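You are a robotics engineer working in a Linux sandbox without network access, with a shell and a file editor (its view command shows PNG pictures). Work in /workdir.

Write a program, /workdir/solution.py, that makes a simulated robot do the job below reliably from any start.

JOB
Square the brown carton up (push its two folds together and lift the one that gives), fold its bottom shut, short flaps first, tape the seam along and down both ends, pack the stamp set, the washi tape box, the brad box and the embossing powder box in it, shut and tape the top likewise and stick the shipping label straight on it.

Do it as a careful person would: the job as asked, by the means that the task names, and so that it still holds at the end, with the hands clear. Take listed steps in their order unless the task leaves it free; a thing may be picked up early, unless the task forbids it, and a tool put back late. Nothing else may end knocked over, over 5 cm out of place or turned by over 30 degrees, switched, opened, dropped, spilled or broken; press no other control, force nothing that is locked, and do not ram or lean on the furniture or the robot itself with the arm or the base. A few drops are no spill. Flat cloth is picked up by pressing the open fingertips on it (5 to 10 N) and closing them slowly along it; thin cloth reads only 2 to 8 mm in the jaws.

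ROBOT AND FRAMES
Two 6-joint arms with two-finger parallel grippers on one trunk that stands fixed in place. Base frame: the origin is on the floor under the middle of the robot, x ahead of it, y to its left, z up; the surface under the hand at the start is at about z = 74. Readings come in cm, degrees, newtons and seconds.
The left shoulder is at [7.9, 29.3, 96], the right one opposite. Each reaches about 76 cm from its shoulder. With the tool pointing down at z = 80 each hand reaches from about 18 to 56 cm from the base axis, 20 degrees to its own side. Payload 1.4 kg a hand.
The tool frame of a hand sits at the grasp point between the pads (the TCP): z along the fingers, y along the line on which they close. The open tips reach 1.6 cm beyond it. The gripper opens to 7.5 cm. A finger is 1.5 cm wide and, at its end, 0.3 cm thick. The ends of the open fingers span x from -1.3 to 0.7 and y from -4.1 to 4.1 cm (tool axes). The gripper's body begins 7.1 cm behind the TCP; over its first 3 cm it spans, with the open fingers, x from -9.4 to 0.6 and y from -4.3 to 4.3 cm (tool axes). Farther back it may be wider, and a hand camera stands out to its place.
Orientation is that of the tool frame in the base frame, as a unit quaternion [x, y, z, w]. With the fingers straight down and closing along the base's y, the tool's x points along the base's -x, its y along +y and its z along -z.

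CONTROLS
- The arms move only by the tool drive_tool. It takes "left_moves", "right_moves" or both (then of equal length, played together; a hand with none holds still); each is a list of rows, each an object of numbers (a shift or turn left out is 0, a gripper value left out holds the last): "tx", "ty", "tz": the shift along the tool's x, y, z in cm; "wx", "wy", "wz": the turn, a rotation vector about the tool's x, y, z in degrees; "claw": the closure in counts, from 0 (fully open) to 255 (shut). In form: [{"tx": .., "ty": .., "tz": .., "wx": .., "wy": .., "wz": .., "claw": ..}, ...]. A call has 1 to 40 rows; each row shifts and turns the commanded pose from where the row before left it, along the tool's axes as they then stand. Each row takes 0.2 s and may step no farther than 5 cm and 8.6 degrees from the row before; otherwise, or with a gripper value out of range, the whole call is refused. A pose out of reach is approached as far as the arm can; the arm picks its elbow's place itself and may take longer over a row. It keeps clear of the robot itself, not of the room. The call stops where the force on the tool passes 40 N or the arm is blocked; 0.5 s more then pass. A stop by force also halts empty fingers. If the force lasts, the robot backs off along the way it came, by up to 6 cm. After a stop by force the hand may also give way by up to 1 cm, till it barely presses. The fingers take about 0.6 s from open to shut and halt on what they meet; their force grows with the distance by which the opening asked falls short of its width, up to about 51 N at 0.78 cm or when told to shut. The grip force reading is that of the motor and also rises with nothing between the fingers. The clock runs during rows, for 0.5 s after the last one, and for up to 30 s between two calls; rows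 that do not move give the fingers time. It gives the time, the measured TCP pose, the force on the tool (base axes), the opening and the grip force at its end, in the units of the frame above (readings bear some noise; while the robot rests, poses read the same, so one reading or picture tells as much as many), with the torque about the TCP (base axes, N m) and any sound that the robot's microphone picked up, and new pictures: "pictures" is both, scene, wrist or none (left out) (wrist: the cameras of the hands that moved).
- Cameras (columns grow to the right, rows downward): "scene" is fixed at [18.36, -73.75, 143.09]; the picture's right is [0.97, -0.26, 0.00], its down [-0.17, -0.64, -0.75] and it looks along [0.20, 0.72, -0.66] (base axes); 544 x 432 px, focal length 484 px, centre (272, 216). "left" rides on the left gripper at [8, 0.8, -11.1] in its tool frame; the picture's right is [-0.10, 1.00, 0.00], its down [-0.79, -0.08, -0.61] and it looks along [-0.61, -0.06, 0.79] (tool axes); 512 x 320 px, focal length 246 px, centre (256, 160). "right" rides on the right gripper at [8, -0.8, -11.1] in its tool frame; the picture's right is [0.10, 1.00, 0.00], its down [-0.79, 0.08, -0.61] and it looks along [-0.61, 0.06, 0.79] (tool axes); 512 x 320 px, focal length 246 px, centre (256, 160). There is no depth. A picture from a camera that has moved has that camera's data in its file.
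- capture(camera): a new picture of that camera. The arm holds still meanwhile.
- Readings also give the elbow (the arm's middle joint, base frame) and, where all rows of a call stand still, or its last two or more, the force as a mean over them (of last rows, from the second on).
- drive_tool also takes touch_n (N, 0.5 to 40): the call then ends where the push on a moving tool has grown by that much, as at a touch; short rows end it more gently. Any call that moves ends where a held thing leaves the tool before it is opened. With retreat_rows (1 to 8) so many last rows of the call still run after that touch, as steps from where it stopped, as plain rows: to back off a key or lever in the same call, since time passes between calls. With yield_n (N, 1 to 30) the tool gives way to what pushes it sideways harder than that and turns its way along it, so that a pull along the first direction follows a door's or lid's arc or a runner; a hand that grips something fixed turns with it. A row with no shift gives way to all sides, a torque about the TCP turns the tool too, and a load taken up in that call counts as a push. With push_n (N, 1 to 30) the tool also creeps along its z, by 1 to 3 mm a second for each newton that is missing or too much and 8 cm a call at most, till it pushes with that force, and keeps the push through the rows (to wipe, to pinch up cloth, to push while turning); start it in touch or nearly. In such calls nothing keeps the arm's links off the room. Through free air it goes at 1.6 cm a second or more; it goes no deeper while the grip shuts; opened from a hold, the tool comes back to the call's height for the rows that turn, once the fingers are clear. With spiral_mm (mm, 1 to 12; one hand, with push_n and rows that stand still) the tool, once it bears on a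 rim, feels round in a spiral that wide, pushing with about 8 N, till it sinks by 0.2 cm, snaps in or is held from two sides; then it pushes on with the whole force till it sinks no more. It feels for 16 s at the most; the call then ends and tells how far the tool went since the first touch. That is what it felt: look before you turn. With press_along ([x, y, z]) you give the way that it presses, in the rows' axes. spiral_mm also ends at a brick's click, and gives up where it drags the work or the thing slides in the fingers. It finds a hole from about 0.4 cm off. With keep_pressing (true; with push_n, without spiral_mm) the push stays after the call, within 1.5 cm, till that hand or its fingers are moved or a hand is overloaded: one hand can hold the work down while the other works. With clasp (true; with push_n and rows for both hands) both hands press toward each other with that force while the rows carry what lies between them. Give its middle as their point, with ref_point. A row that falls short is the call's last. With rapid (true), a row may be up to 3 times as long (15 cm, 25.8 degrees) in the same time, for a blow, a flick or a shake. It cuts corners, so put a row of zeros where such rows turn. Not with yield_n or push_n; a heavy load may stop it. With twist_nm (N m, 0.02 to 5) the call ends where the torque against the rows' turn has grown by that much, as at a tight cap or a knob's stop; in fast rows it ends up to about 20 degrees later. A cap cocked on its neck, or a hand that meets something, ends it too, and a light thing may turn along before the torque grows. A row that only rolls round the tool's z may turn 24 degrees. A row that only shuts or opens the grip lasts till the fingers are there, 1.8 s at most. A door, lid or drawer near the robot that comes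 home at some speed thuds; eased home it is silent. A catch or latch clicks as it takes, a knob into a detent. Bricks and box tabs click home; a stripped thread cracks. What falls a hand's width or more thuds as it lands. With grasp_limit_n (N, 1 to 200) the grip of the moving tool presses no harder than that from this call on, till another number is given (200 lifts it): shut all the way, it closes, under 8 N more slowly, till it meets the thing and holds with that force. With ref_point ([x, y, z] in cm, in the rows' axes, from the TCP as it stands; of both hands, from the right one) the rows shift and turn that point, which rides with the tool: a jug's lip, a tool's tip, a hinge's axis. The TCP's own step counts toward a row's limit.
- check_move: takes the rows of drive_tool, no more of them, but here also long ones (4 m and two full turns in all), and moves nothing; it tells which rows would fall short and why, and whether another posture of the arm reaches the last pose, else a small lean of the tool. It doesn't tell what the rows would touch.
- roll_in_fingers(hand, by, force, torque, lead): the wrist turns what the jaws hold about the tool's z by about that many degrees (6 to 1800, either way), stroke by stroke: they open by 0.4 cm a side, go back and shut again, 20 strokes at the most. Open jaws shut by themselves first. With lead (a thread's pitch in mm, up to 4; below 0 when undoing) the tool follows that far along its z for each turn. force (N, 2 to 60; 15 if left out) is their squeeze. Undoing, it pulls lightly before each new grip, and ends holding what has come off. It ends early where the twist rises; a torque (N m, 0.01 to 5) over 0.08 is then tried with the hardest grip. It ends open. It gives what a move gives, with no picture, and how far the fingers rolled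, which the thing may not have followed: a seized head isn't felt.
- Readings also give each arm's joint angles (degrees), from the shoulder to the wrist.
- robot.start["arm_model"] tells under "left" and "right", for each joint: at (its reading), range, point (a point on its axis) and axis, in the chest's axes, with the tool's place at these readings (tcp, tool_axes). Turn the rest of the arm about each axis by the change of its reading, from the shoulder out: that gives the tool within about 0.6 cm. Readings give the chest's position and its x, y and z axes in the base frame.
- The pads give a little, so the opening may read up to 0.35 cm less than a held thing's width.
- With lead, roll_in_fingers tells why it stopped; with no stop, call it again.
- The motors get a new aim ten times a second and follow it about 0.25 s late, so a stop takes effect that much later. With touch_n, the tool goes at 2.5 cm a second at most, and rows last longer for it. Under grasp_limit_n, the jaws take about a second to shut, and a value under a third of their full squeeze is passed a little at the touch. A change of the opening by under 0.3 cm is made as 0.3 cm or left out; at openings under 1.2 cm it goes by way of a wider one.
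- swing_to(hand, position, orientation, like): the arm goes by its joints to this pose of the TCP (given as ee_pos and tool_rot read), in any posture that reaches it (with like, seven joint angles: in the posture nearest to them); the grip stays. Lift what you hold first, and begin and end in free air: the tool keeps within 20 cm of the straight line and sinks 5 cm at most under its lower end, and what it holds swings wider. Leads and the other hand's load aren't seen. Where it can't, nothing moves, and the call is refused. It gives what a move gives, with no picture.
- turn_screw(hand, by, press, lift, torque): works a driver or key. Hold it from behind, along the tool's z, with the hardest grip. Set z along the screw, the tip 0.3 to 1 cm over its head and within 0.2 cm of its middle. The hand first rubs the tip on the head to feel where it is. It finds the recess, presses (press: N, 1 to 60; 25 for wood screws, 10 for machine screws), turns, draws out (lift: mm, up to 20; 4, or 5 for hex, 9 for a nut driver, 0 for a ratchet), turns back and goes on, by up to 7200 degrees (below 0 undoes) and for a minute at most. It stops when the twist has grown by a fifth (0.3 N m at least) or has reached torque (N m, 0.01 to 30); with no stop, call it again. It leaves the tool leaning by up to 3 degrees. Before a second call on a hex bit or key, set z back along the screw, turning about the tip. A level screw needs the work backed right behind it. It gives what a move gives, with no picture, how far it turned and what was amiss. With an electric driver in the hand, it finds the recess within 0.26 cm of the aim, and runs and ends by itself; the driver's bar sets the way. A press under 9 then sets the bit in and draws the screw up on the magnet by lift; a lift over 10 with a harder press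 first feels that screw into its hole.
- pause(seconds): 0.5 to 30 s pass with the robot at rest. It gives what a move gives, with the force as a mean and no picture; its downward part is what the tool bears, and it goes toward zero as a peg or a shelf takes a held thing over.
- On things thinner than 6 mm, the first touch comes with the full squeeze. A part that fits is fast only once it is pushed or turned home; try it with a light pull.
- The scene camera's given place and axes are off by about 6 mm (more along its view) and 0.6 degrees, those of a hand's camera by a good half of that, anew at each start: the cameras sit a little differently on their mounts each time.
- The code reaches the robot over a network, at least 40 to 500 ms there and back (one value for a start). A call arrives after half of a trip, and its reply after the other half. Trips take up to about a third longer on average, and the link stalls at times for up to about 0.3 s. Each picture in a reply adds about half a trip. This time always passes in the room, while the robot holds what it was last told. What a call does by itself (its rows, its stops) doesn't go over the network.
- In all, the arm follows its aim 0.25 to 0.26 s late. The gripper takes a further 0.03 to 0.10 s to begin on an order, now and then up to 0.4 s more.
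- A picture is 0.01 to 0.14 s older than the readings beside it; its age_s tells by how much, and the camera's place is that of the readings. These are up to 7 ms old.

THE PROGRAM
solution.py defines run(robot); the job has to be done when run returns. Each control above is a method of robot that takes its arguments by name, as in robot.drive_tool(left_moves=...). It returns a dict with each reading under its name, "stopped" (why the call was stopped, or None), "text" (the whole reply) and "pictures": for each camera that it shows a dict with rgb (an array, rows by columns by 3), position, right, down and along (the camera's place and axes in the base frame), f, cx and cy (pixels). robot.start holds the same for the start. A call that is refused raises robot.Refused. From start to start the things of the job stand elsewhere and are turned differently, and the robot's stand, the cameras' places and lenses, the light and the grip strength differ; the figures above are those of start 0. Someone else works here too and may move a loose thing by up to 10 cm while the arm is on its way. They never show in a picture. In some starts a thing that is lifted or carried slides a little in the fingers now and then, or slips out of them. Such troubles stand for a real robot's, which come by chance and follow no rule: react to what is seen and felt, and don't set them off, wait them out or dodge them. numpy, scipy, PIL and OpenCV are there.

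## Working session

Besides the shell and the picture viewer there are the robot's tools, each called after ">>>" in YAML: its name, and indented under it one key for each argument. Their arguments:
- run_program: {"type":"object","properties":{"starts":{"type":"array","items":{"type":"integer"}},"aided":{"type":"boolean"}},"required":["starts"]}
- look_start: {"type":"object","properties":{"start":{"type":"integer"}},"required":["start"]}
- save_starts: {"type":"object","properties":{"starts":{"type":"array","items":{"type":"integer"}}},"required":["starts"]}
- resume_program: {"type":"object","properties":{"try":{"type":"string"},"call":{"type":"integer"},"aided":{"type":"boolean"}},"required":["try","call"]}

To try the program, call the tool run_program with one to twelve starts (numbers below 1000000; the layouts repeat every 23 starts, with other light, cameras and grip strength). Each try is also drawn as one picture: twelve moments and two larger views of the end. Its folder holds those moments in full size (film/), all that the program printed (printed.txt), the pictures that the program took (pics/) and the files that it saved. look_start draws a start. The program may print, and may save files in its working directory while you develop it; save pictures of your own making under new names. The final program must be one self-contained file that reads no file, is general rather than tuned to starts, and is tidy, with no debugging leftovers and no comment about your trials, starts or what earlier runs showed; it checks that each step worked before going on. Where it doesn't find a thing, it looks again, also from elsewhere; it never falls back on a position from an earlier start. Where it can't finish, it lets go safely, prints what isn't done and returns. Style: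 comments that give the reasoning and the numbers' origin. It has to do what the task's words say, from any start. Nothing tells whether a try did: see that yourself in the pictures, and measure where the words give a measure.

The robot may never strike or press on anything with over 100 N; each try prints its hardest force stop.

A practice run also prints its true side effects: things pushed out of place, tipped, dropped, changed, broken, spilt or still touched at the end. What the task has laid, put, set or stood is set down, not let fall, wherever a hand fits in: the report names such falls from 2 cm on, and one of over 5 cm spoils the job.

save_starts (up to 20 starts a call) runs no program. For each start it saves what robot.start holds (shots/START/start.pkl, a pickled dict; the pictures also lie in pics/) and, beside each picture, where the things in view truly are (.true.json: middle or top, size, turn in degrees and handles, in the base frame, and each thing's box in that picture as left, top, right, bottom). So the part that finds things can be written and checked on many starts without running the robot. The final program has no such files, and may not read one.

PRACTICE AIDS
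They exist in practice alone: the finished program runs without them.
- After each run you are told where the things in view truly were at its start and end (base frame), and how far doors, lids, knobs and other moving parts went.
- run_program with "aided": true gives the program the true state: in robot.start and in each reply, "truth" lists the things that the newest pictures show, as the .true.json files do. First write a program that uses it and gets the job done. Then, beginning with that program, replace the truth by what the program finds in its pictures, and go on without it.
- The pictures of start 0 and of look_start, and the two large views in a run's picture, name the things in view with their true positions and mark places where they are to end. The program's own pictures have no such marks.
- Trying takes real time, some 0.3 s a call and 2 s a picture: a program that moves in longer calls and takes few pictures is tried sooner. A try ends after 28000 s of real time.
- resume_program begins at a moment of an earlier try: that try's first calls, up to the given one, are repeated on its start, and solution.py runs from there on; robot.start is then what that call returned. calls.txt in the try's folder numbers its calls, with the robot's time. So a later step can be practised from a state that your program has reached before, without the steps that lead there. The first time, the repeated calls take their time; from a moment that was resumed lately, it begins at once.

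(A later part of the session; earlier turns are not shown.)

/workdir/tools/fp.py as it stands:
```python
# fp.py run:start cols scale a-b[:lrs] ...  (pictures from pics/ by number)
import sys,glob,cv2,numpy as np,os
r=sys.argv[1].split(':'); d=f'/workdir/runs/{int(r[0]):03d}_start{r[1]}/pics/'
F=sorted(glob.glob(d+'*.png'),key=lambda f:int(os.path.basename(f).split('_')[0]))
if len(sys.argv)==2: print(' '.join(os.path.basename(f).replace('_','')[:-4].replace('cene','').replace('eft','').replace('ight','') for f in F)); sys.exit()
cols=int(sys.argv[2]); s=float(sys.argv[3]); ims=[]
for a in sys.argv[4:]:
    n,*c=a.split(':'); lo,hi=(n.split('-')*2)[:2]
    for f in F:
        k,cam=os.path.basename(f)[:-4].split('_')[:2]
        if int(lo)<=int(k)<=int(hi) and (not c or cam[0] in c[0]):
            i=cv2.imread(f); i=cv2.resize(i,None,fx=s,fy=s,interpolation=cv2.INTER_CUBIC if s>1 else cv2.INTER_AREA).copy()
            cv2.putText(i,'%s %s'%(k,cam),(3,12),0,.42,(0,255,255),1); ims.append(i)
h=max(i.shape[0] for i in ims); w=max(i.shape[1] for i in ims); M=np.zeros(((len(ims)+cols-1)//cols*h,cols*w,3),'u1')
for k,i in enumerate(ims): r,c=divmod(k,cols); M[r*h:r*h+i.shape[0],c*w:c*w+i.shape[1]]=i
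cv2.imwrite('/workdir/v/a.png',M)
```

View /workdir/v/a.png

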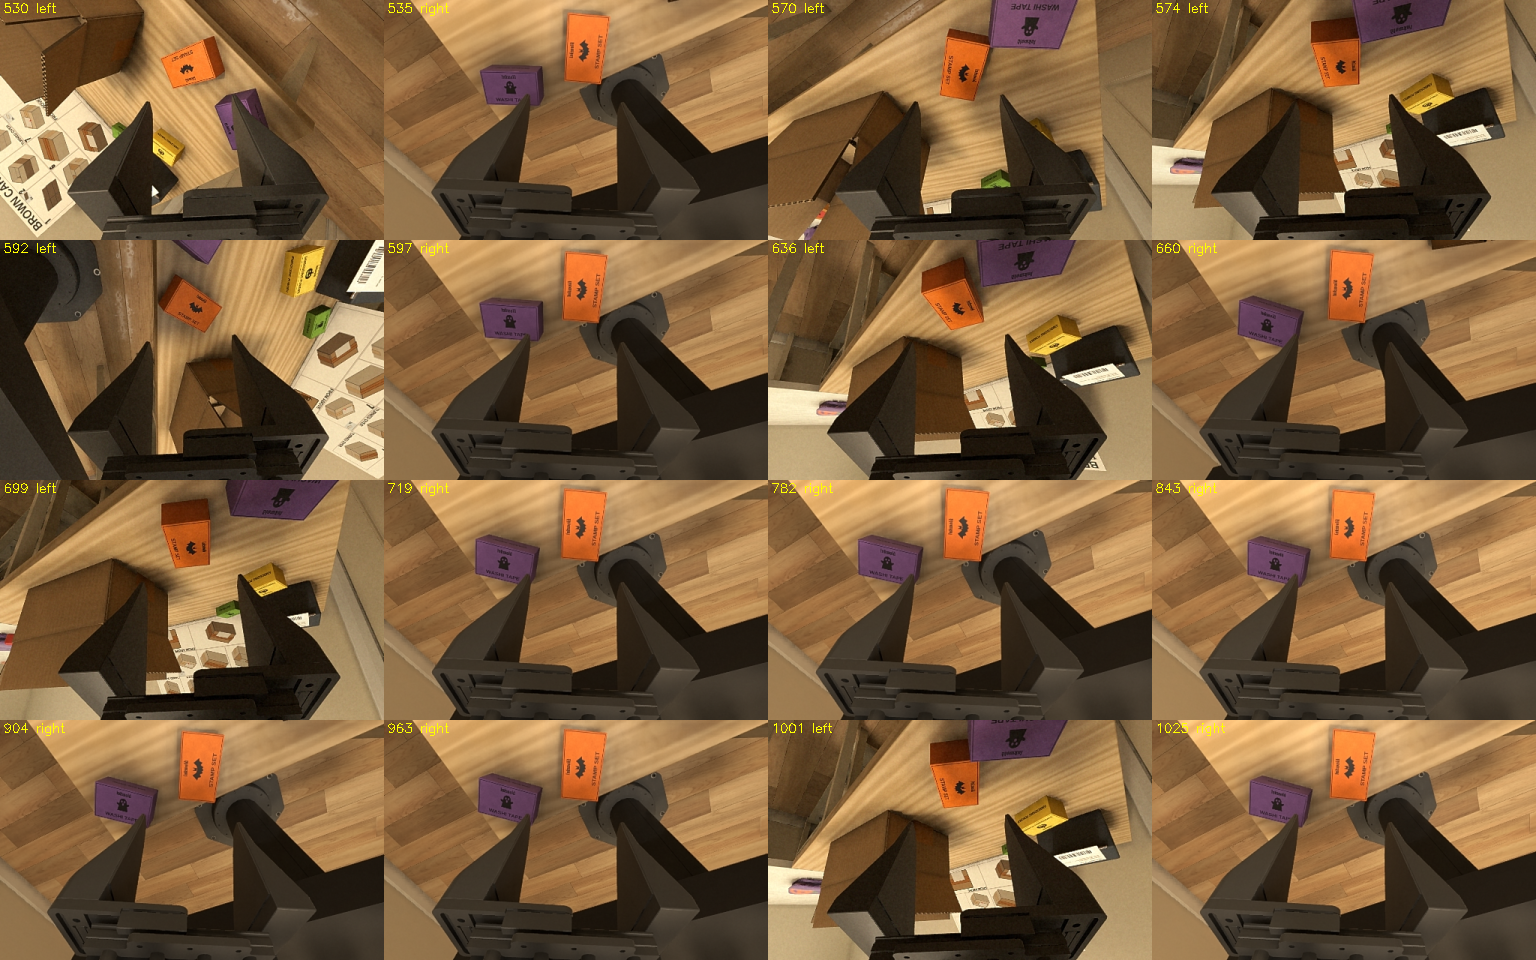

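```bash
cd /workdir && cat src/dev.py exp/common.py exp/r2.py tools/build.py; ls runs/135_start68; cat src/c_things.py | sed -n 1,141p
```

```text
# ------------------------------------------------------------------ dev only
import pickle, base64, zlib, traceback, time
np.set_printoptions(precision=2, suppress=True, linewidth=200)
RESUME = None
import builtins
LOG = open('log.txt', 'w', buffering=1)
def print(*a, **k): builtins.print(*a, file=LOG, **k)
CAL = None

def enc(o, memo):
    if isinstance(o, Spy): return ('__spy__',)
    if isinstance(o, functools.partial): return ('__partial__', enc(o.func, memo), enc(o.args, memo))
    if type(o).__name__ == 'method': return ('__method__', enc(o.__self__, memo), o.__name__)
    if isinstance(o, (list, tuple)) and not hasattr(o, '_fields'): return type(o)(enc(x, memo) for x in o)
    if isinstance(o, dict): return ('__dict__', [(enc(k, memo), enc(v, memo)) for k, v in o.items()])
    if type(o).__name__ in globals() and globals()[type(o).__name__] is type(o) and hasattr(o, '__dict__'):
        if id(o) in memo: return ('__ref__', id(o))
        memo[id(o)] = 1
        return ('__obj__', id(o), type(o).__name__, enc({k: v for k, v in o.__dict__.items() if not k.startswith('_')}, memo))
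    return o

def dec(o, memo, spy):
    if isinstance(o, tuple) and len(o) and isinstance(o[0], str):
        if o[0] == '__spy__': return spy
        if o[0] == '__partial__': return functools.partial(dec(o[1], memo, spy), *dec(o[2], memo, spy))
        if o[0] == '__method__': return getattr(dec(o[1], memo, spy), o[2])
        if o[0] == '__dict__': return {dec(k, memo, spy): dec(v, memo, spy) for k, v in o[1]}
        if o[0] == '__ref__': return memo[o[1]]
        if o[0] == '__obj__':
            memo[o[1]] = x = object.__new__(globals()[o[2]]); x.__dict__.update(dec(o[3], memo, spy), **(dict(_blobs={}, _ridges={}) if o[2] == 'View' else {})); return x
    if isinstance(o, (list, tuple)): return type(o)(dec(x, memo, spy) for x in o)
    if isinstance(o, dict): return {k: dec(v, memo, spy) for k, v in o.items()}
    return o

class Spy:
    def __init__(s, robot):
        s.r = robot; s.start = robot.start; s.Refused = robot.Refused; s.n = 0; s.truth = {}; s.marks = {}; s.log = []; s.last = {}
        s.take(robot.start, 'start')
    def take(s, r, tag):
        if 'left_ee_pos' in r: s.last = {k: v for k, v in r.items() if k not in ('pictures', 'truth', 'text')}
        for t in r.get('truth') or []: s.truth[t['name']] = t
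        if r.get('pictures'):
            pics = {k: dict(v, rgb=cv2.imencode('.png', v['rgb'])[1]) for k, v in r['pictures'].items()}
            s.log.append(dict(n=s.n, tag=tag, pictures=pics, truth=r.get('truth'), last=s.last))
        if r.get('stopped') or 'short' in r.get('text', '') or 'sound' in r.get('text', '') or 'heard' in r.get('text', ''):
            print('   >>#%d' % s.n, [l[:230] for l in r['text'].split('\n') if not l.startswith(('left_', 'right_', 'chest', 'time_s', 'right joints', 'left joints', 'pictures', 'stops so'))])
        return r
    def __getattr__(s, name):
        f = getattr(s.r, name)
        def call(**k):
            r = f(**k); s.n += 1
            return s.take(r, k.get('camera', name))
        return call
    def mark(s, name, state):
        s.marks[name] = zlib.compress(pickle.dumps(dict(n=s.n, truth=s.truth, last=s.last, state=enc(state, {}))))
        print('MARK', name, s.n, 't', s.last.get('time_s'))
    def resume(s):
        d = pickle.loads(zlib.decompress(base64.b64decode(RESUME))); s.n, s.truth, s.last = d['n'], d['truth'], d['last']
        return dec(d['state'], {}, s)
    def save(s):
        pickle.dump(LAGS, open('lags.pkl', 'wb')); pickle.dump(s.marks, open('marks.pkl', 'wb')); pickle.dump(s.log, open('log.pkl', 'wb'))

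def tell(b, *arms, tag=''):
    for a in arms or b.arms:
        print('#%d' % b.robot.n, tag, a.side[0], 'aim', np.round(a.aim.p, 1), 'err', a.point() - a.aim.p, np.round(rotvec(a.pose()[1] @ a.aim.R.T), 1), 'push', np.round(a.push(), 1), 'w', a.width, 'q', np.round(a.q).astype(int))

def snap(b, *cams):
    for c in cams: b.robot.capture(camera=c)

def angles(b, *cams):
    snap(b, *cams); T = b.robot.truth
    print('#%d   ang' % b.robot.n, ' '.join(f"{''.join(w[0] for w in n.split()[2:])}={t['now']:.0f}" for n, t in sorted(T.items()) if 'now' in t and not n.endswith(('back wall', 'left wall'))), [v for k, v in T.get('brown carton', {}).items() if k in ('centre', 'yaw', 'tilt')])

def run(robot):
    spy = Spy(robot); b = None
    try:
        b = spy.resume() if RESUME else begin(spy)
        main(b)
    except Exception:
        print(traceback.format_exc()[-700:]); builtins.print('FAILED', b.done, traceback.format_exc()[-90:])
        for c in ('scene', 'left', 'right'): robot.capture(camera=c)
    finally:
        pass
        spy.save()

def fmt(a):
    if isinstance(a,Carton): return 'C(%.1f,%.1f,%.1f s%.0f)'%(*a.p[:2],heading(a.R),a.shear)
    if isinstance(a,Thing): return a.name[:5]
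    if isinstance(a,(float,np.floating)): return '%.2g'%a if abs(a)<1 else '%.1f'%a
    if isinstance(a,np.ndarray): return '['+' '.join('%.1f'%x for x in a.ravel())+']'
    if isinstance(a,(tuple,list)): return '('+' '.join(map(fmt,a))+')'
    return str(a)
def truth_line(b):
    T=b.robot.truth
    if 'brown carton left wall' not in T or 'brown carton right wall' not in T: return ''
    l,r=[V(*T['brown carton %s wall'%s]['centre']) for s in SIDES]; y=(l-r)*np.sign((l-r)[1]); m=(l+r)/2
    A=lambda n:'%.0f'%T['brown carton '+n]['now'] if 'brown carton '+n in T else '?'
    return 'true(%.1f,%.1f,%.1f,%.1f) s%s'%(*m,np.degrees(np.arctan2(-y[0],y[1])),A('right wall'))+''.join(' %s:'%e[0]+'/'.join(A('%s %s flap'%(w,e)) for w in ('left','right','front','back')) for e in ('bottom','top'))
LAGS=[]
class Dev(Job):
    def read(s,reply):
        Job.read(s,reply)
        LAGS.append(dict(n=s.robot.n,stopped=reply.get('stopped'),where='.'.join(f.name for f in traceback.extract_stack()[-7:-1] if f.name not in ('send','play','move')),arms=[dict(lag=forward(a.sign,a.sent)[0]-forward(a.sign,a.reading)[0],push=a.aim.push,F=reply[a.side+'_contact_force'],q=a.reading,sent=a.sent) for a in s.arms]))
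    def recover(s):
        if MARKS[s.done]=='end': return Job.recover(s)
        s.fails=getattr(s,'fails',0)+1; builtins.print('recover in',MARKS[s.done],'#',s.robot.n)
        if s.fails>FAILS: raise RuntimeError('too many failures')
        Job.recover(s)
    def note(s,tag,*a):
        extra=''
        if tag in ('lift','up','over','carried','shorts','flat') and FILM: snap(s,'scene','left')
        if tag in QUIET: return
        if tag in ('roll','press') and ROLLS: snap(s,*ROLLS); extra=truth_line(s)
        if tag=='pair' and (PAIR or s.carton.is_tube()): snap(s,'scene'); extra=truth_line(s)
        if tag in ('watch','shear','lift','up','over','carried','shorts','flat'): extra=truth_line(s)
        if tag=='gun':
            t=s.robot.truth.get('red tape gun'); T=s.robot.truth
            if t and 'brown carton left wall' in T and 'brown carton right wall' in T:
                G=s.right.pose()[1]@s.hold.T; hx=unit(V(*t['centre'])-V(*t['handles'][0])); rl=V(*t['centre'])+G@ROLLER+14.15*(hx@G[:,2])*G[:,2]
                l,r=[V(*T['brown carton %s wall'%k]['centre']) for k in SIDES]; y=unit((l-r)*np.sign((l-r)[1])); c=s.carton
                extra='lateral error %.2f'%((rl-(l+r)/2)@np.cross(y,Z)-(s.right.point()-c.p)@c.R[:,0])
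        if tag=='flaps': extra=truth_line(s)
        if tag in ('peeled','hanging','laid'): snap(s,'scene','left','right')
        print('#%d'%s.robot.n,tag,*map(fmt,a),extra)
MARKS='seen staged square up shut1 taped1 flip over spread stamp washi brad embos closed shut2 taped2 restored labelled end'.split()
TIMES=7; FAILS=9; FILM=False; PAIR=False; ROLLS=(); QUIET=('pair',)
def begin(spy):
    b=Dev(spy); b.done=0; return b
def steps(b,last=None,first=None):
    if first: b.done=MARKS.index(first)
    for name,(_,step) in list(zip(MARKS,b.steps()))[b.done:]:
        t=time.time(); c=time.process_time(); b.retry(step,TIMES); b.done+=1; print('   real %.0f s cpu %.0f'%(time.time()-t,time.process_time()-c),end=' '); b.robot.mark(name,b)
        if name==last: break
FAILS=1
def main(b):
    steps(b,'shut2')
# build.py exp/eN.py [run[:start] mark]
import sys,pickle,base64,glob,zlib,os
s=''.join(open(f).read() for f in sorted(glob.glob('src/[a-z]_*.py')))+open('src/dev.py').read()+open('exp/common.py').read()+open(sys.argv[1]).read()
if len(sys.argv)>2:
    r=sys.argv[2].split(':'); d=glob.glob(f'runs/{int(r[0]):03d}_start'+(r[1] if len(r)>1 else '*'))[0]
    m=pickle.load(open(d+'/marks.pkl','rb'))[sys.argv[3]]
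    s=s.replace('RESUME = None','RESUME = %r'%base64.b64encode(m).decode())
    print('resume',d,pickle.loads(zlib.decompress(m))['n'])
open('solution.py','w').write(s)
calls.txt
film
film.png
pics
printed.txt
solution.py


# -------------------------------------------------------------------- things

# Sizes in cm of the four boxes, in the order in which they are packed.
GOODS = {"stamp set": (7.8, 4.8, 3.0), "washi tape box": (7.2, 4.6, 3.8), "brad box": (6.4, 4.2, 2.4),
         "embossing powder box": (6.8, 4.4, 3.4)}
# The tape gun's frame: x from the handle to the roller, y to the blade's side, z along the roll's axle.
ROLL, ROLLER, GUN_HEIGHT = V(3.8, 0.9, 0), V(14.15, -5.05, 0), 2.9
LABEL_HEIGHT = 7.5
# The carton between its creases: width, length, height; its flaps' reach and the card's thickness.
WIDTH, LENGTH, HEIGHT, FLAP, CARD = 14.0, 20.0, 9.6, 7.1, 0.35


def ring(centre, radius):
    angles = np.arange(0, 360, 15)
    return centre + radius * np.c_[cos(angles), sin(angles), 0 * angles]


class Thing:
    """A rigid thing: its pose, the convex one-coloured parts it is seen by, and the boxes it fills."""

    def __init__(self, name, height, parts, solids):
        self.name, self.height, self.parts, self.solids = name, height, parts, solids
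        self.p = self.R = None

    def on_table(self, x):
        return V(x[0], x[1], TABLE + self.height), Rz(x[2])

    def place(self):
        return V(*self.p[:2], heading(self.R))

    def boxes(self):
        return [Box(self.p + self.R @ V(*centre), self.R, size) for centre, size in self.solids]


def make_things():
    things = [Thing(name, size[2] / 2, [(name, CUBE * size)], [(O, size)]) for name, size in GOODS.items()]
    handle = V(-8.65, -1.85, -0.1) + CUBE * (12.7, 2.05, 3.35)
    things.append(Thing("tape gun", GUN_HEIGHT, [("red", ring(ROLL + 2.65 * Z, 3.75)), ("red", handle)],
                        [((-8.7, -1.8, 0), (13, 2.3, 3.6)), (ROLL, (9.8, 9.8, 5.6)), ((12, -3, 0), (6.5, 6, 5.6))]))
    things.append(Thing("label", LABEL_HEIGHT, [("white", CUBE * (11.4, 7.6, 0))],
                        [(O, (11.4, 7.6, 0.2)), ((2.6, 0, -3.8), (11.8, 12, 7.5))]))
    return {thing.name: thing for thing in things}


def cut_up(start, side):
    """A straight edge as pieces of about 2 cm."""
    cuts = start + np.linspace(0.03, 0.97, round(norm(side) / 2) + 1)[:, None] * side
    return list(zip(cuts, cuts[1:]))


class Carton:
    """The carton's frame: x across, y along, z to the end in hand, from the middle of its four walls.

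    Walls and flaps count +x, +y, -x, -y; flaps[0] are those at +z. Flap angles count inward from
    the wall's plane, and `shear` is the angle between the walls: 90 when it is square.
    """

    def __init__(self, p, R, shear=90.0):
        self.p, self.R, self.shear, self.flaps = p, R, shear, np.zeros((2, 4))

    def panels(self):
        """The walls, then the flaps, in the card's middle: each a corner and its two sides."""
        across = WIDTH / 2 * V(sin(self.shear), -cos(self.shear), 0)
        corners = [i * across + j * LENGTH / 2 * Y for i, j in ((1, -1), (1, 1), (-1, 1), (-1, -1), (1, -1))]
        walls, flaps = [], [[], []]
        for k, (a, b) in enumerate(zip(corners, corners[1:])):
            along = unit(b - a)
            out = np.cross(along, Z)
            walls.append([a + out * CARD / 2 - HEIGHT / 2 * Z, b - a, HEIGHT * Z])
            slot = 0.35 * along
            for end, up in enumerate((Z, -Z)):
                c, s = cos(self.flaps[end, k]), sin(self.flaps[end, k])
                hinge = a + slot + (HEIGHT / 2 - 0.4 * (k % 2)) * up
                flaps[end].append([hinge + (c * out + s * up) * CARD / 2, b - a - 2 * slot, FLAP * (c * up - s * out)])
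        panels = np.array(walls + flaps[0] + flaps[1]) @ self.R.T
        panels[:, 0] += self.p
        return panels

    def is_tube(self):
        """Opened, but with no pair of short flaps folded in to keep it square."""
        return self.shear > 20 and self.flaps[:, 1::2].min(axis=1).max() < 35

    def corners(self):
        a, u, v = self.panels().transpose(1, 0, 2)
        return np.vstack([a, a + u, a + v, a + u + v])

    def moved(self, spot, R):
        """A copy with other axes that rests on the table at the spot."""
        other = Carton(V(*spot[:2], 0), R, self.shear)
        other.flaps = self.flaps.copy()
        other.p[2] = TABLE + CARD / 2 - other.corners()[:, 2].min()
        return other

    def placed(self, spot, yaw):
        return self.moved(spot, Rz(yaw - heading(self.R)) @ self.R)

    def folded(self, first, *angles):
        """A copy with the upper long flaps (first = 0) or short flaps (1) at these angles."""
        other = self.moved(self.p, self.R)
        other.flaps[0, first::2] = angles
        return other

    def sheared(self, shear):
        """A copy that lies on the same wall, opened to another angle."""
        shift = WIDTH / 2 * (cos(self.shear) - cos(shear)) * self.R[:, 1]
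        return Carton(O, self.R, shear).moved(self.p + shift, self.R)

    def skewed(self, shear):
        """A standing copy with another angle between its walls, of which the short ones keep their direction."""
        other = self.placed(self.p, heading(self.R) + self.shear - shear)
        other.shear = shear
        return other

    def balls(self):
        return np.insert(self.edges()[0][:, 0], 3, CARD / 2, axis=1)

    def boxes(self):
        return [Box(a + (u + v) / 2, frame(np.cross(u, v), u), (norm(u), norm(v), CARD)) for a, u, v in self.panels()]

    def edges(self):
        """The panels' edges cut into pieces of about 2 cm, and the panel that each belongs to."""
        pieces, owners = [], []
        for k, (a, u, v) in enumerate(self.panels()):
            shut = k >= 4 and self.flaps.flat[k - 4] > 89 and k % 2 == 0  # then the tape hides its edge
            for start, side in [(a, v)] if k < 4 else [(a, v), (a + u, v), (a, u), (a + v, u)][:4 - shut]:
                pieces += cut_up(start, side)
                owners += [k] * (len(pieces) - len(owners))
        return np.array(pieces), np.array(owners)

    def hides(self, eye, points, owners):
        """Which of the points a panel other than their own hides from the eye."""
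        hidden = np.zeros(len(points), bool)
        for k, (a, u, v) in enumerate(self.panels()):
            normal = unit(np.cross(u, v))
            share = ((a - points) @ normal) / ((eye - points) @ normal + 1e-9)
            hits = points + share[:, None] * (eye - points) - a - (u + v) / 2
            inside = (np.abs(hits @ unit(u)) < norm(u) / 2 - 0.25) & (np.abs(hits @ unit(v)) < norm(v) / 2 - 0.25)
            hidden |= inside & (share > 0.002) & (share < 1) & (owners != k)
        return hidden
```

View /workdir/runs/135_start68/film.png

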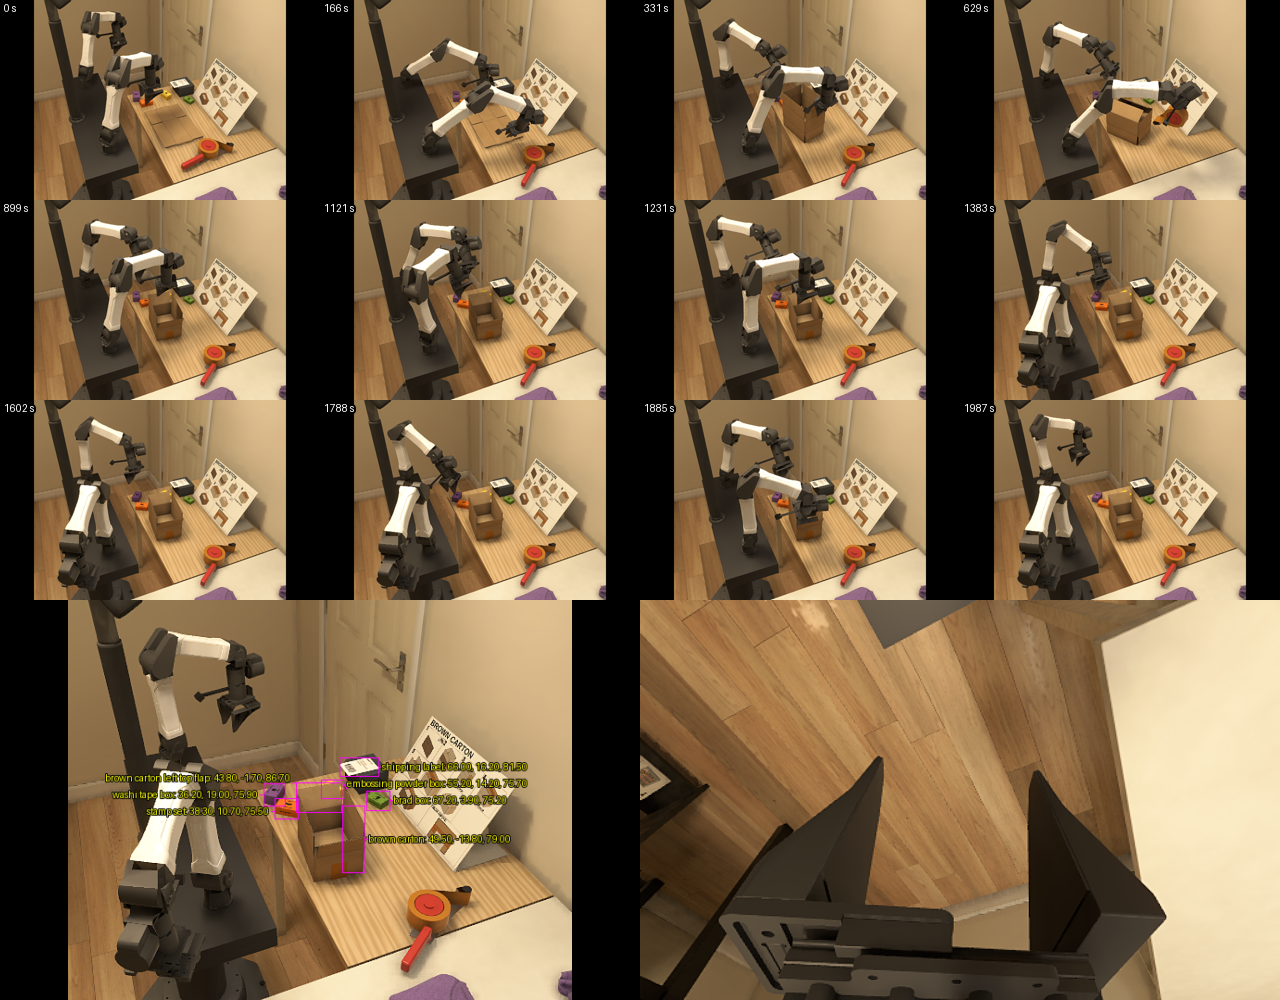

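```bash
cd /workdir && cat runs/135_start68/pics/535_right.json; ls runs/135_start68/film; sed -n 515,560p runs/135_start68/calls.txt | tr '\n' ';'
```

```text
{"position": [39.79, 7.72, 100.96], "right": [-0.4304, -0.9025, 0.0176], "down": [-0.7925, 0.387, 0.4714], "along": [-0.4322, 0.1889, -0.8817], "f": 246.0, "cx": 256.0, "cy": 160.0, "age_s": 0.039}00_0s.png
01_166s.png
02_331s.png
03_629s.png
04_899s.png
05_1121s.png
06_1231s.png
07_1383s.png
08_1602s.png
09_1788s.png
10_1885s.png
11_1987s.png
515 1091.2 s drive_tool;516 1094.8 s drive_tool;517 1096.4 s drive_tool;518 1097.9 s drive_tool;519 1099.0 s drive_tool;520 1108.2 s drive_tool;521 1110.2 s drive_tool;522 1111.3 s drive_tool;523 1114.7 s drive_tool;524 1115.0 s capture;525 1119.9 s drive_tool;526 1120.2 s capture;527 1120.6 s capture;528 1128.7 s drive_tool;529 1130.8 s drive_tool;530 1131.1 s capture;531 1131.5 s capture;532 1134.5 s drive_tool;533 1136.5 s drive_tool;534 1136.8 s capture;535 1138.5 s drive_tool;536 1139.5 s drive_tool;537 1140.5 s drive_tool;538 1141.9 s drive_tool;539 1142.9 s drive_tool;540 1143.9 s drive_tool;541 1146.1 s drive_tool;542 1147.8 s drive_tool;543 1149.7 s drive_tool;544 1151.1 s drive_tool;545 1152.1 s drive_tool;546 1153.1 s drive_tool;547 1154.5 s drive_tool;548 1155.7 s drive_tool;549 1157.3 s drive_tool;550 1158.4 s drive_tool;551 1161.1 s drive_tool;552 1161.4 s capture;553 1161.9 s capture;554 1165.9 s drive_tool;555 1175.5 s drive_tool;556 1179.9 s drive_tool;557 1180.2 s capture;558 1182.0 s drive_tool;559 1183.0 s drive_tool;560 1184.0 s drive_tool;
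```

```bash
cd /workdir && cat src/g_tape.py
```

```text
# ---------------------------------------------------------------------- taping

# The gun's handle is taken with the camera over the roll: only so can the wrist turn it nose down.
GRIP, HOLD, HANDLE_WIDTH = V(-5.8, -1.7, -0.4), Ry(-20) @ np.diag([1.0, -1.0, -1.0]), 2.1
GUN_WEIGHT, GUN_MIDDLE = 4.5, V(2.5, 0, 0)
GUN_BALLS = np.array([(*p, 2.8) for p in ring(ROLL, 2.3)[::3]] + [(x, -1.8, 0, 1.7) for x in range(-14, -2, 3)]
                     + [(*p, z, 1.3) for p in (ROLLER[:2], (12.5, -2.8), (10.5, -3.5)) for z in (-1.6, 0, 1.6)])
NOSE_DOWN = frame(-X, -Z)  # the gun's axes in the carton's
# The roller's way: y, z over the rim, the gun's lean, and the push along y and downward. The roller's radius
# is 1.2. On the far wall the gun has to lean by over 50 degrees, or its blade meets the rim and cuts.
WALL, TOP, TAIL, NEAR_LEAN, FAR_LEAN = END + 1.2, CARD + 1.5, 5.6, 20, -55
OWN_TAIL = 3.2  # lower down the roller may be on the other strip's tail, and a snap there means no gap
FIRST_HALF = [(-7, 15), (-3.5, 5)]
SECOND_HALF = [(0, -5), (3, -15), (6, -33), (9.5, FAR_LEAN)]
CUT = [(WALL + 1.5, -5.3, -45), (WALL + 4, -4, -33), (WALL + 3, 5, -22)]
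STICK, PRESS = 6, 15  # N: tape takes from about 4 on; the left hand keeps the carton from sliding away under that
BAND = np.linspace(V(10.3, -2, 0.1), V(13.1, -5.9, 0.1), 8)  # the middle of the tape between the roll and the roller
TAPE_WIDTH = 4.8


class TapeWork(CartonWork):
    def __init__(self, robot):
        super().__init__(robot)
        self.gun_home = self.gun_rest = None
        self.hold = HOLD  # the tool's axes in the gun's frame
        self.steer = 0.0  # how far beside the seam the roller is sent, so that it runs on it
        self.strips, self.strip_laid = 0, False

    def gun_point(self, point, p, G, push=O):
        """The aim that brings this point of the held gun to p, with the gun's axes G."""
        return Aim(p, G @ self.hold, (point - GRIP) @ self.hold, push)

    def held_gun(self):
        """Its load and its shape in the tool's axes."""
        return (GUN_WEIGHT, (GUN_MIDDLE - GRIP) @ self.hold), np.c_[(GUN_BALLS[:, :3] - GRIP) @ self.hold, GUN_BALLS[:, 3]]

    def bear_gun(self):
        self.right.load, self.right.cargo = self.held_gun()

    # ------------------------------------------------------- the gun on the table

    def slide_aim(self, place, way):
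        back, pitch = way
        p, G = self.gun.on_table(place)
        return Aim(p + G @ V(-back, *GRIP[1:]), G @ Ry(-pitch) @ DOWN, O)

    def plan_slide(self, start, goal):
        def rate(way):
            aims = [self.slide_aim(place, way) for place in (start, goal)]
            return self.rate(self.right, aims + [backed(aim, 10) for aim in aims], self.obstacles(self.gun)[1:], (), 5)

        return best(itertools.product((7.5, 10, 12.5), (0, 15, -10, 30)), rate, 3)

    def slide_gun(self, goal):
        arm, start = self.right, self.gun.place()
        way, rating = self.plan_slide(start, goal)
        if rating < -0.5:
            raise Trouble("the tape gun is out of reach")
        self.seize(arm, self.gun, lambda place: self.slide_aim(place, way), 5.5, HANDLE_WIDTH)
        self.move({arm: [self.slide_aim(start + share * (goal - start), way) for share in (0.33, 0.67, 1)]}, 1, 3)
        self.settle(arm, within=0.6)
        self.gun.p, self.gun.R = self.gun.on_table(goal)
        self.let_go(arm, 5)
        self.watch(self.gun, arm)

    def lift_aims(self, place, tip):
        """The gun would sag in the jaws if lifted flat, so it is first tipped up on the rim of its roll.

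        The rim is drawn back meanwhile, or the roll would swing over by its own width and push the carton.
        """
        p, G = self.gun.on_table(place)
        rim = ROLL + V(0, 4.9, -2.8)
        aims = [self.gun_point(rim, p + G @ (rim - 6.5 * sin(angle) * Y), G @ Rx(-angle)) for angle in (0, tip)]
        return aims + [aims[1].moved(9 * Z)]

    def plan_lift(self, place):
        def rate(tip):
            aims = self.lift_aims(place, tip)
            boxes = self.obstacles(self.gun)[1:]
            with as_if_holding(self.right, self.held_gun()[0], NOTHING):
                rating = self.rate(self.right, aims[1:], boxes, (), 5)
            return min(rating, self.rate(self.right, [aims[0], backed(aims[0], 10)], boxes, (), 5)) * min(1, tip / 60)**2

        return best((60, 52, 45), rate, 2.6)  # tipped by more than 64 degrees, it would not fall back flat if it slipped

    def stage_gun(self):
        """Slide it aside, out of the carton's way, and turn it till the wrist can take it."""
        self.watch(self.gun, self.right)
        start = self.gun.place()
        if self.gun_home is None:
            self.gun_home = start
        roll = self.gun.on_table(self.gun_home)[0] + Rz(self.gun_home[2]) @ ROLL
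        boxes, model = self.obstacles(self.gun)[1:] + STAND, make_things()["tape gun"]

        def rate(place):
            model.p, model.R = model.on_table(place)
            balls = np.c_[model.p + GUN_BALLS[:, :3] @ model.R.T, GUN_BALLS[:, 3]]
            stretch = norm((model.p - shoulder(-1))[:2]) - 48  # farther out the arm sags by over 6 cm under the gun
            rating = min(self.plan_lift(place)[1] - max(stretch, 0) / 5, 1 + clearance(balls, boxes))
            return min(rating, self.plan_slide(start, place)[1], self.plan_slide(self.gun_home, place)[1]) \
                if rating > 0 else rating

        # The table is only known to reach as far as the handle lay, 6 cm beyond the roll's middle.
        options = sorted(itertools.product(range(0, -17, -4), (-6, -3, 0, 3), range(10, 71, 5)),
                         key=lambda o: -o[0] / 2 + 2 * o[1] + o[2] / 5)
        places = [V(*(roll + V(dx, dy, 0) - Rz(self.gun_home[2] + a) @ ROLL)[:2], self.gun_home[2] + a)
                  for dx, dy, a in options if roll[0] + dx > self.near_edge + 3]
        goal, rating = best(places, rate, 2.6)
        self.note("stage", start, goal, rating)
        if rating < 0:
            raise Trouble("no place from which to take the tape gun")
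        self.slide_gun(goal)

    def restore_gun(self):
        for _ in range(3):
            self.watch(self.gun, self.right)
            off = self.gun.place() - self.gun_home
            if norm(off[:2]) < 2 and abs(wrap(off[2])) < 10:
                return
            self.slide_gun(self.gun.place() - V(*off[:2], wrap(off[2])))
        raise Trouble("the tape gun is not back in its place")

    def take_gun(self):
        arm = self.right
        self.watch(self.gun, arm)
        if self.plan_lift(self.gun.place())[1] < 0.5:
            self.stage_gun()
        tip = self.plan_lift(self.gun.place())[0]
        self.seize(arm, self.gun, lambda place: self.lift_aims(place, tip)[0], 5.5, HANDLE_WIDTH)
        _, tipped, up = self.lift_aims(self.gun.place(), tip)
        self.move({arm: tipped}, swing=4)
        self.bear_gun()
        self.gun_rest, self.gun.p, self.put_back, arm.release = self.gun.place(), None, self.lay_gun_down, None
        self.move({arm: [up.moved(FROM_ABOVE), up]}, step=0.9)

    def lay_gun_down(self):
        arm = self.right
        flat, tipped, up = self.lift_aims(self.gun_rest, self.plan_lift(self.gun_rest)[0])
        if arm.width > HANDLE_WIDTH / 2:
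            self.go({arm: up}, pace=0.7)
            self.move({arm: tipped}, step=1)
            arm.load = None
            self.move({arm: flat}, swing=4)
        self.gun.p, self.gun.R = self.gun.on_table(self.gun_rest)
        self.hold = HOLD
        self.let_go(arm, 5.5)

    # -------------------------------------------------------- the gun in the hand

    def measure_gun(self, views):
        """The gun turns in the jaws at times, and the roller has to keep within 1.4 cm of the seam.

        The band of tape is found in the same pictures as the carton, so the camera's own error cancels.
        """
        p, R = self.right.pose()
        across, angles = np.arange(-3.9, 4, 0.2), np.arange(-25, 25, 0.25)
        inside = np.abs(across) < TAPE_WIDTH / 2
        points = p + np.array([(BAND[:, None] + across[:, None] * Z - GRIP) @ (R @ HOLD.T @ Ry(a)).T for a in angles])
        scores = sum(view.shows("tape", points).mean(1) @ np.where(inside, 1, -1.5) for view in views) / inside.sum()
        if scores.max() < 0.4:
            raise Trouble("cannot see how the tape gun sits in the hand")
        angle = angles[scores > 0.85 * scores.max()].mean()
        self.hold = Ry(-angle) @ HOLD
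        self.bear_gun()
        self.note("gun", angle, scores.max(), len(views))
        if abs(angle) > 12:
            raise Trouble("the tape gun has turned in the jaws")

    def gun_aim(self, carton, y, z, lean, along=0.0, down=0.0):
        G = carton.R
        return self.gun_point(ROLLER, carton.p + G @ V(0, y, HEIGHT / 2 + z), G @ Rx(lean) @ NOSE_DOWN, G @ V(0, along, -down))

    @staticmethod
    def press_aim(carton, way, up=0.0, force=0.0):
        """The left fingertips on the top, at x and y, the hand swung, laid over and rolled so far."""
        x, y, swing, lean, roll = way
        return Aim(carton.p + carton.R @ V(x, y, HEIGHT / 2 + CARD + up),
                   carton.R @ Rz(-swing) @ Rx(-lean) @ Rz(-roll) @ DOWN,
                   V(0.6, 0, 1.6) if roll > 45 else V(-0.3, 0.3, 1.6), -force * Z)

    def plan_taping(self, carton):
        """The left hand first holds both flaps ahead of the gun, then the far one beside the gun's way."""
        shut = carton.folded(0, 90, 90)
        boxes, left, right = self.obstacles(self.carton, self.gun), self.left, self.right
        top = [(y, TOP, lean, 1, STICK) for y, lean in FIRST_HALF[-1:] + SECOND_HALF[1::2]]
        keys = [(-WALL - 2.5, -TAIL, NEAR_LEAN), (-WALL, -TAIL, NEAR_LEAN, STICK), *top, (WALL, -2, FAR_LEAN, -STICK),
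                (WALL, -TAIL, FAR_LEAN, -STICK), *CUT[1:]]
        near, far = ([self.gun_aim(shut, *key) for key in part] for part in (keys[:3], keys[2:]))
        with as_if_holding(right, *self.held_gun()):
            ratings = [self.rate(right, near + far[1:], boxes, (), HANDLE_WIDTH)]
            if ratings[0] < -0.5:
                return None, ratings[0]

            def rate(way, guns, width, force):
                aims = [self.press_aim(shut, way, *key) for key in ((0,), (0, force), (6.5 if width else 3,))]
                rating = self.rate(left, aims, boxes, shut.boxes(), width)
                widths = {left: width / 2, right: HANDLE_WIDTH}
                return min(rating, *(2 * self.apart({left: aims[1], right: gun}, widths) - 1 for gun in guns)) \
                    if rating > 0 else rating

            ahead = best([(0, 6, 0, lean, 90) for lean in (40, 48, 32, 56)], lambda way: rate(way, near, 7, PRESS), 2.5)
            # Held nearer to its corner, the carton would swing round under the roller's push on the far wall.
            beside = best([(5.6, y, swing, lean, roll) for y in (6, 4) for lean in (77, 68, 55) for roll in (90, 15)
                           for swing in (40, 50, 60, 30, 20)], lambda way: rate(way, far, 0, PRESS), 2)
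        return (ahead[0], beside[0]), min(*ratings, ahead[1], 2 * beside[1])

    def roll(self, *keys, step=0.5):
        """Move the roller through these keys; gives the y and z that it has got to."""
        carton, aside = self.carton, (-0.7, 0, 0, 0.7)[self.strips % 4]  # a third and fourth strip try beside the first
        aims = [self.gun_aim(carton, *key) for key in keys]
        self.move({self.right: [aim.moved((self.steer + aside) * carton.R[:, 0], aim.push) for aim in aims]}, step=step, swing=3)
        x, y, z = carton.R.T @ (self.right.point() - carton.p) - HEIGHT / 2 * Z
        self.steer = np.clip(self.steer - 0.6 * (x - aside), -1, 1)
        self.note("roll", keys[-1], V(x, y, z))
        return y, z

    def roll_along(self, keys, y, z):
        """Along the top, from the height that the roller has been found at, so that it presses as much as told."""
        for goal, lean in keys:
            if goal > y:
                y, z = self.roll((goal, min(z, TOP + 0.5), lean, 1, STICK))
                if y < goal - 2 or z < 0.3 and y < 8:
                    raise Trouble("the roller does not run along the top")
        return z

    def roll_up(self):
        """Up the near wall. The arm is soft, so the wall is felt for and the roller pressed down only past the rim."""
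        wall = self.roll((-WALL, -TAIL, NEAR_LEAN), (-WALL, -TAIL, NEAR_LEAN, 4))[0]
        if abs(wall + WALL) > 2.5:
            raise Trouble("the roller missed the carton's end")
        for force in STICK + V(0, 2):
            self.roll((wall, -TAIL, NEAR_LEAN, force), (wall, -OWN_TAIL, NEAR_LEAN, force, -1))
            if "rip" in self.heard:
                break
        else:
            raise Trouble("the tape does not take")
        self.heard = []
        self.roll((wall, -1, NEAR_LEAN, force, -1), (wall, -0.5, NEAR_LEAN, 4, -1))
        y = wall
        for height in np.arange(0.2, 4, 0.6):
            y, z = self.roll((max(wall, y - 1.2), height, NEAR_LEAN, 3, -0.5))
            if y > wall + 2.4 and z > 0.8:  # its axle is a whole radius past the rim
                return self.roll_along(FIRST_HALF, *self.roll((y, TOP, NEAR_LEAN, 0.5, STICK)))
        raise Trouble("the roller does not get over the rim")

    def roll_down(self, top):
        """Over the far rim till the roller drops, and only well below it hard against the wall, or it would jump back up."""
        top = self.roll_along(SECOND_HALF[:-1], -END, top)
        wall, z = self.roll((SECOND_HALF[-1][0], top, FAR_LEAN, 1, STICK))
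        for ahead in np.arange(10, 15, 0.7):
            if z < top - 0.9:
                break
            wall, z = self.roll((ahead, top, FAR_LEAN, 0.5, 3), step=0.3)
        else:
            raise Trouble("the roller does not find the far rim")
        before = len(self.heard)
        for down in np.arange(2.5, 7, 0.6):
            wall, z = self.roll((wall, min(z, top - down), FAR_LEAN, -1.5, 0.5), step=0.3)
            if z < top - 2.6:
                break
        else:
            raise Trouble("the roller does not get down the far end")
        self.roll((wall, min(z, -1.5), FAR_LEAN, -STICK, 1), (wall, min(z, -OWN_TAIL), FAR_LEAN, -STICK, 1), step=0.3)
        whole = "snap" not in self.heard and "rip" in self.heard[before:] and self.heard.count("rip") >= 8
        self.note("heard", self.heard)
        self.roll((wall, -TAIL, FAR_LEAN, -STICK, 1), step=0.3)
        return whole

    def lay_strip(self):
        """Up the near end, along the seam, down the far end. Tape rips as it comes off the roll, and snaps at a gap."""
        left, right = self.arms
        waiting = [self.gun_aim(self.carton, -WALL - gap, z, NEAR_LEAN) for z in (1, -2, -5) for gap in (6, 4.5)]
        self.go({right: best(waiting, lambda aim: self.rate(right, [aim], self.obstacles(), (), HANDLE_WIDTH), 2.5)[0]}, pace=0.7)
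        points = np.vstack([self.carton.corners()[::3], np.tile(right.point(), (12, 1))])
        views = sum((self.peer(left, points, 30, 46, unit(self.carton.R @ V(0, -slant, -1)), 0.2) for slant in (0.2, 0.7)), [])
        self.measure_gun(self.watch_carton(left, views=views))
        carton = self.carton
        ways, rating = self.plan_taping(carton)
        if rating < -0.5:
            raise Trouble("no room for the tape gun")
        ahead, beside = ways

        def press(way, *keys):
            self.move({left: [self.press_aim(carton, way, *key) for key in keys]}, step=0.8)
            self.note("press", carton.R.T @ (left.point() - left.aim.p))

        def hold(way, width, *keys):
            """A stretched arm gives so far that the robot takes it for blocked; then less force has to do."""
            for force in (PRESS, 10, 8, 6.5):
                with contextlib.suppress(Stopped):
                    press(way, *keys, (0, force))
                    if left.point()[2] > left.aim.p[2] + 1.8:
                        raise Trouble("the long flaps do not lie down")
                    return self.grip({left: width})
                keys = ()
            raise Trouble("the left hand cannot hold the carton down")

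        self.go({left: self.press_aim(carton, ahead, 8)}, {left: 7})
        self.check_carton()
        self.watched, self.doubts = [], [carton.folded(0, 54, 54), carton.folded(0, 90, 90)]
        hold(ahead, 3.5, (6.5,), (3, 3), (0, 9))
        carton.flaps[0, ::2], self.heard, self.steer = 90, [], 0
        self.strips += 1
        self.move({right: [self.gun_aim(carton, -WALL - gap, -TAIL, NEAR_LEAN) for gap in (4, 2.5)]})
        self.settle(right)
        top = self.roll_up()
        press(ahead, (0,), (4,))
        self.go({left: self.press_aim(carton, beside, 3)}, {left: 0})
        hold(beside, 0, (0,))
        whole = self.roll_down(top)
        try:
            self.roll(*CUT)
        finally:
            self.strip_laid = whole and "snap" in self.heard
        press(beside, (0,), (3,))
        self.park(left)
        if not self.strip_laid:
            raise Trouble("the tape did not stick all the way")

    def bare_spots(self, views, path, normal):
        """How many points of a line on the carton are no redder than the card beside it in any picture that has them.

        Seen at a slant, the tape still raises red against green by 7 %; bare card differs by 2 %.
        """
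        carton, most = self.carton, np.full(len(path), np.nan)
        for view in views:
            points = carton.p + (path[:, None] + np.outer((-4.2, -3.6, -1.2, -0.6, 0.6, 1.2, 3.6, 4.2), X)) @ carton.R.T
            pixels = view.project(points)
            if unit(view.eye[0] - points.mean((0, 1))) @ carton.R @ normal > 0.3:
                red = np.log(cv2.GaussianBlur(view.rgb, (0, 0), 0.8)[view.index(pixels)] + 4.0) @ V(1, -1, 0)
                redder = red[:, 2:6].mean(1) - np.maximum(red[:, :2].mean(1), red[:, 6:].mean(1))
                most = np.fmax(most, np.where(view.sees(pixels).all(1), redder, np.nan))
        self.note("bare", normal, 100 * most)
        return (most < 0.04).sum()

    def check_tape(self):
        """Look at the seam and at both ends."""
        carton = self.carton
        ends = {arm: V(0, arm.sign * END, HEIGHT / 2) - np.outer((1, 2, 3, 4), Z) for arm in self.arms}
        views = sum((self.peer(arm, carton.p + ends[arm] @ carton.R.T, 22, 44, unit(carton.R @ V(0, -arm.sign, -1)), 0.3)
                     for arm in self.arms), [])
        views += self.watch_carton(*self.arms)
        bare = self.bare_spots(views, V(0, 0, HEIGHT / 2 + CARD) + np.outer(np.arange(-9, 10), Y), Z)
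        if bare + sum(self.bare_spots(views, ends[arm], arm.sign * Y) for arm in self.arms) > 1:
            self.strip_laid = False
            raise Trouble("there is a gap in the tape")

    def tape(self):
        if not self.strip_laid:
            self.bring(lambda carton: self.plan_taping(carton)[1], (35, 28, 42, 20), V(43, -18))
            self.take_gun()
            self.lay_strip()
            self.lay_gun_down()
        self.check_tape()
        self.strips, self.strip_laid = 0, False
```

```bash
cd /workdir && python tools/fp.py 135:73 | fold -w 220
```

```text
000s 000l 000r 002s 005l 008l 010l 012l 015l 017l 020l 023l 025l 028l 030l 033l 037r 039r 042r 044r 047r 049r 051r 054r 056r 058r 061r 063r 069r 070s 072r 088r 089s 091l 094r 095s 097s 098l 099r 124l 127r 128s 132s 133l 
134r 144l 146r 147s 151s 152l 153r 164l 166r 167s 170s 171l 172r 219l 221r 222s 225s 226l 227r 236l 238r 239s 241s 242l 243r 278l 280r 281s 284s 285l 286r 297l 299r 300s 303r 304s 306r 319l 321l 322s 331l 334r 335s 338r 
339s 341r 351l 353l 354s 363l 365r 366s 369r 370s 372r 384l 386l 387s 389s 390l 391r 416l 418r 419s 422s 423l 424r 435l 437r 438s 441r 442s 444r 455l 457l 458s 460s 461l 462r 496l 498r 501l 503r 504s 507s 508l 509r 520l 
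522r 523s 526s 527l 528r 538l 540r 541s 544s 545l 546r 556l 558r 559s 561s 562l 563r 574l 576r 577s 579s 580l 581r 589l 591r 592s 595l 596s 599l 600s 603r 604s 607l 626r 627s 630r 638r 639s 652r 655l 656s 659l 675l 676s 
679l 695l 696s 699l 712l 714r 715s 718r 719s 722r 735r 736s 747r 750r 751s 755l 774r 775s 778r 790r 791s 804r 807l 808s 811l 827l 828s 831r 843r 844s 857r 859s 860l 861r 862r 872r 874s 875l 876r 877r 886r 888l 890r 891s 
894s 895l 896r 907l 909r 910s 913s 914l 915r 953l 955r 956s 958s 959l 960r 969l 971r 972s 975s 976l 977r 1012l 1014r 1015s 1018s 1019l 1020r 1031l 1033r 1034s 1037r 1038s 1040r 1052l 1053s 1062l 1064r 1065s 1068r 1069s 1
071r 1084l 1086l 1087s 1096l 1098r 1099s 1102r 1103s 1105r 1117l 1119l 1120s 1129l 1131r 1132s 1135r 1136s 1139r 1140s 1142r 1157r 1158s 1160r 1174l 1176l 1177s 1186l 1188r 1189s 1192r 1193s 1195r 1209l 1211l 1212s 1221l
 1223r 1224s 1227r 1228s 1230r 1244l 1246l 1247s 1256l 1258r 1259s 1262r 1263s 1265r 1280l 1282l 1283s 1292l 1294r 1295s 1298r 1299s 1301r 1315l 1317l 1318s 1327l 1329r 1330s 1333r 1334s 1336r 1351l 1353l 1354s 1363l 136
5r 1366s 1369r 1370s 1373r 1374s 1376r 1392r 1393s 1395r 1409l 1411l 1412s
```

```bash
cd /workdir && python tools/fp.py 135:73 4 0.75 319 321 351 353 384 386 455 457 1052-1053 1084-1087 1117-1119 1174-1176 1209-1211 1244-1246
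```

```text
(no output)
```

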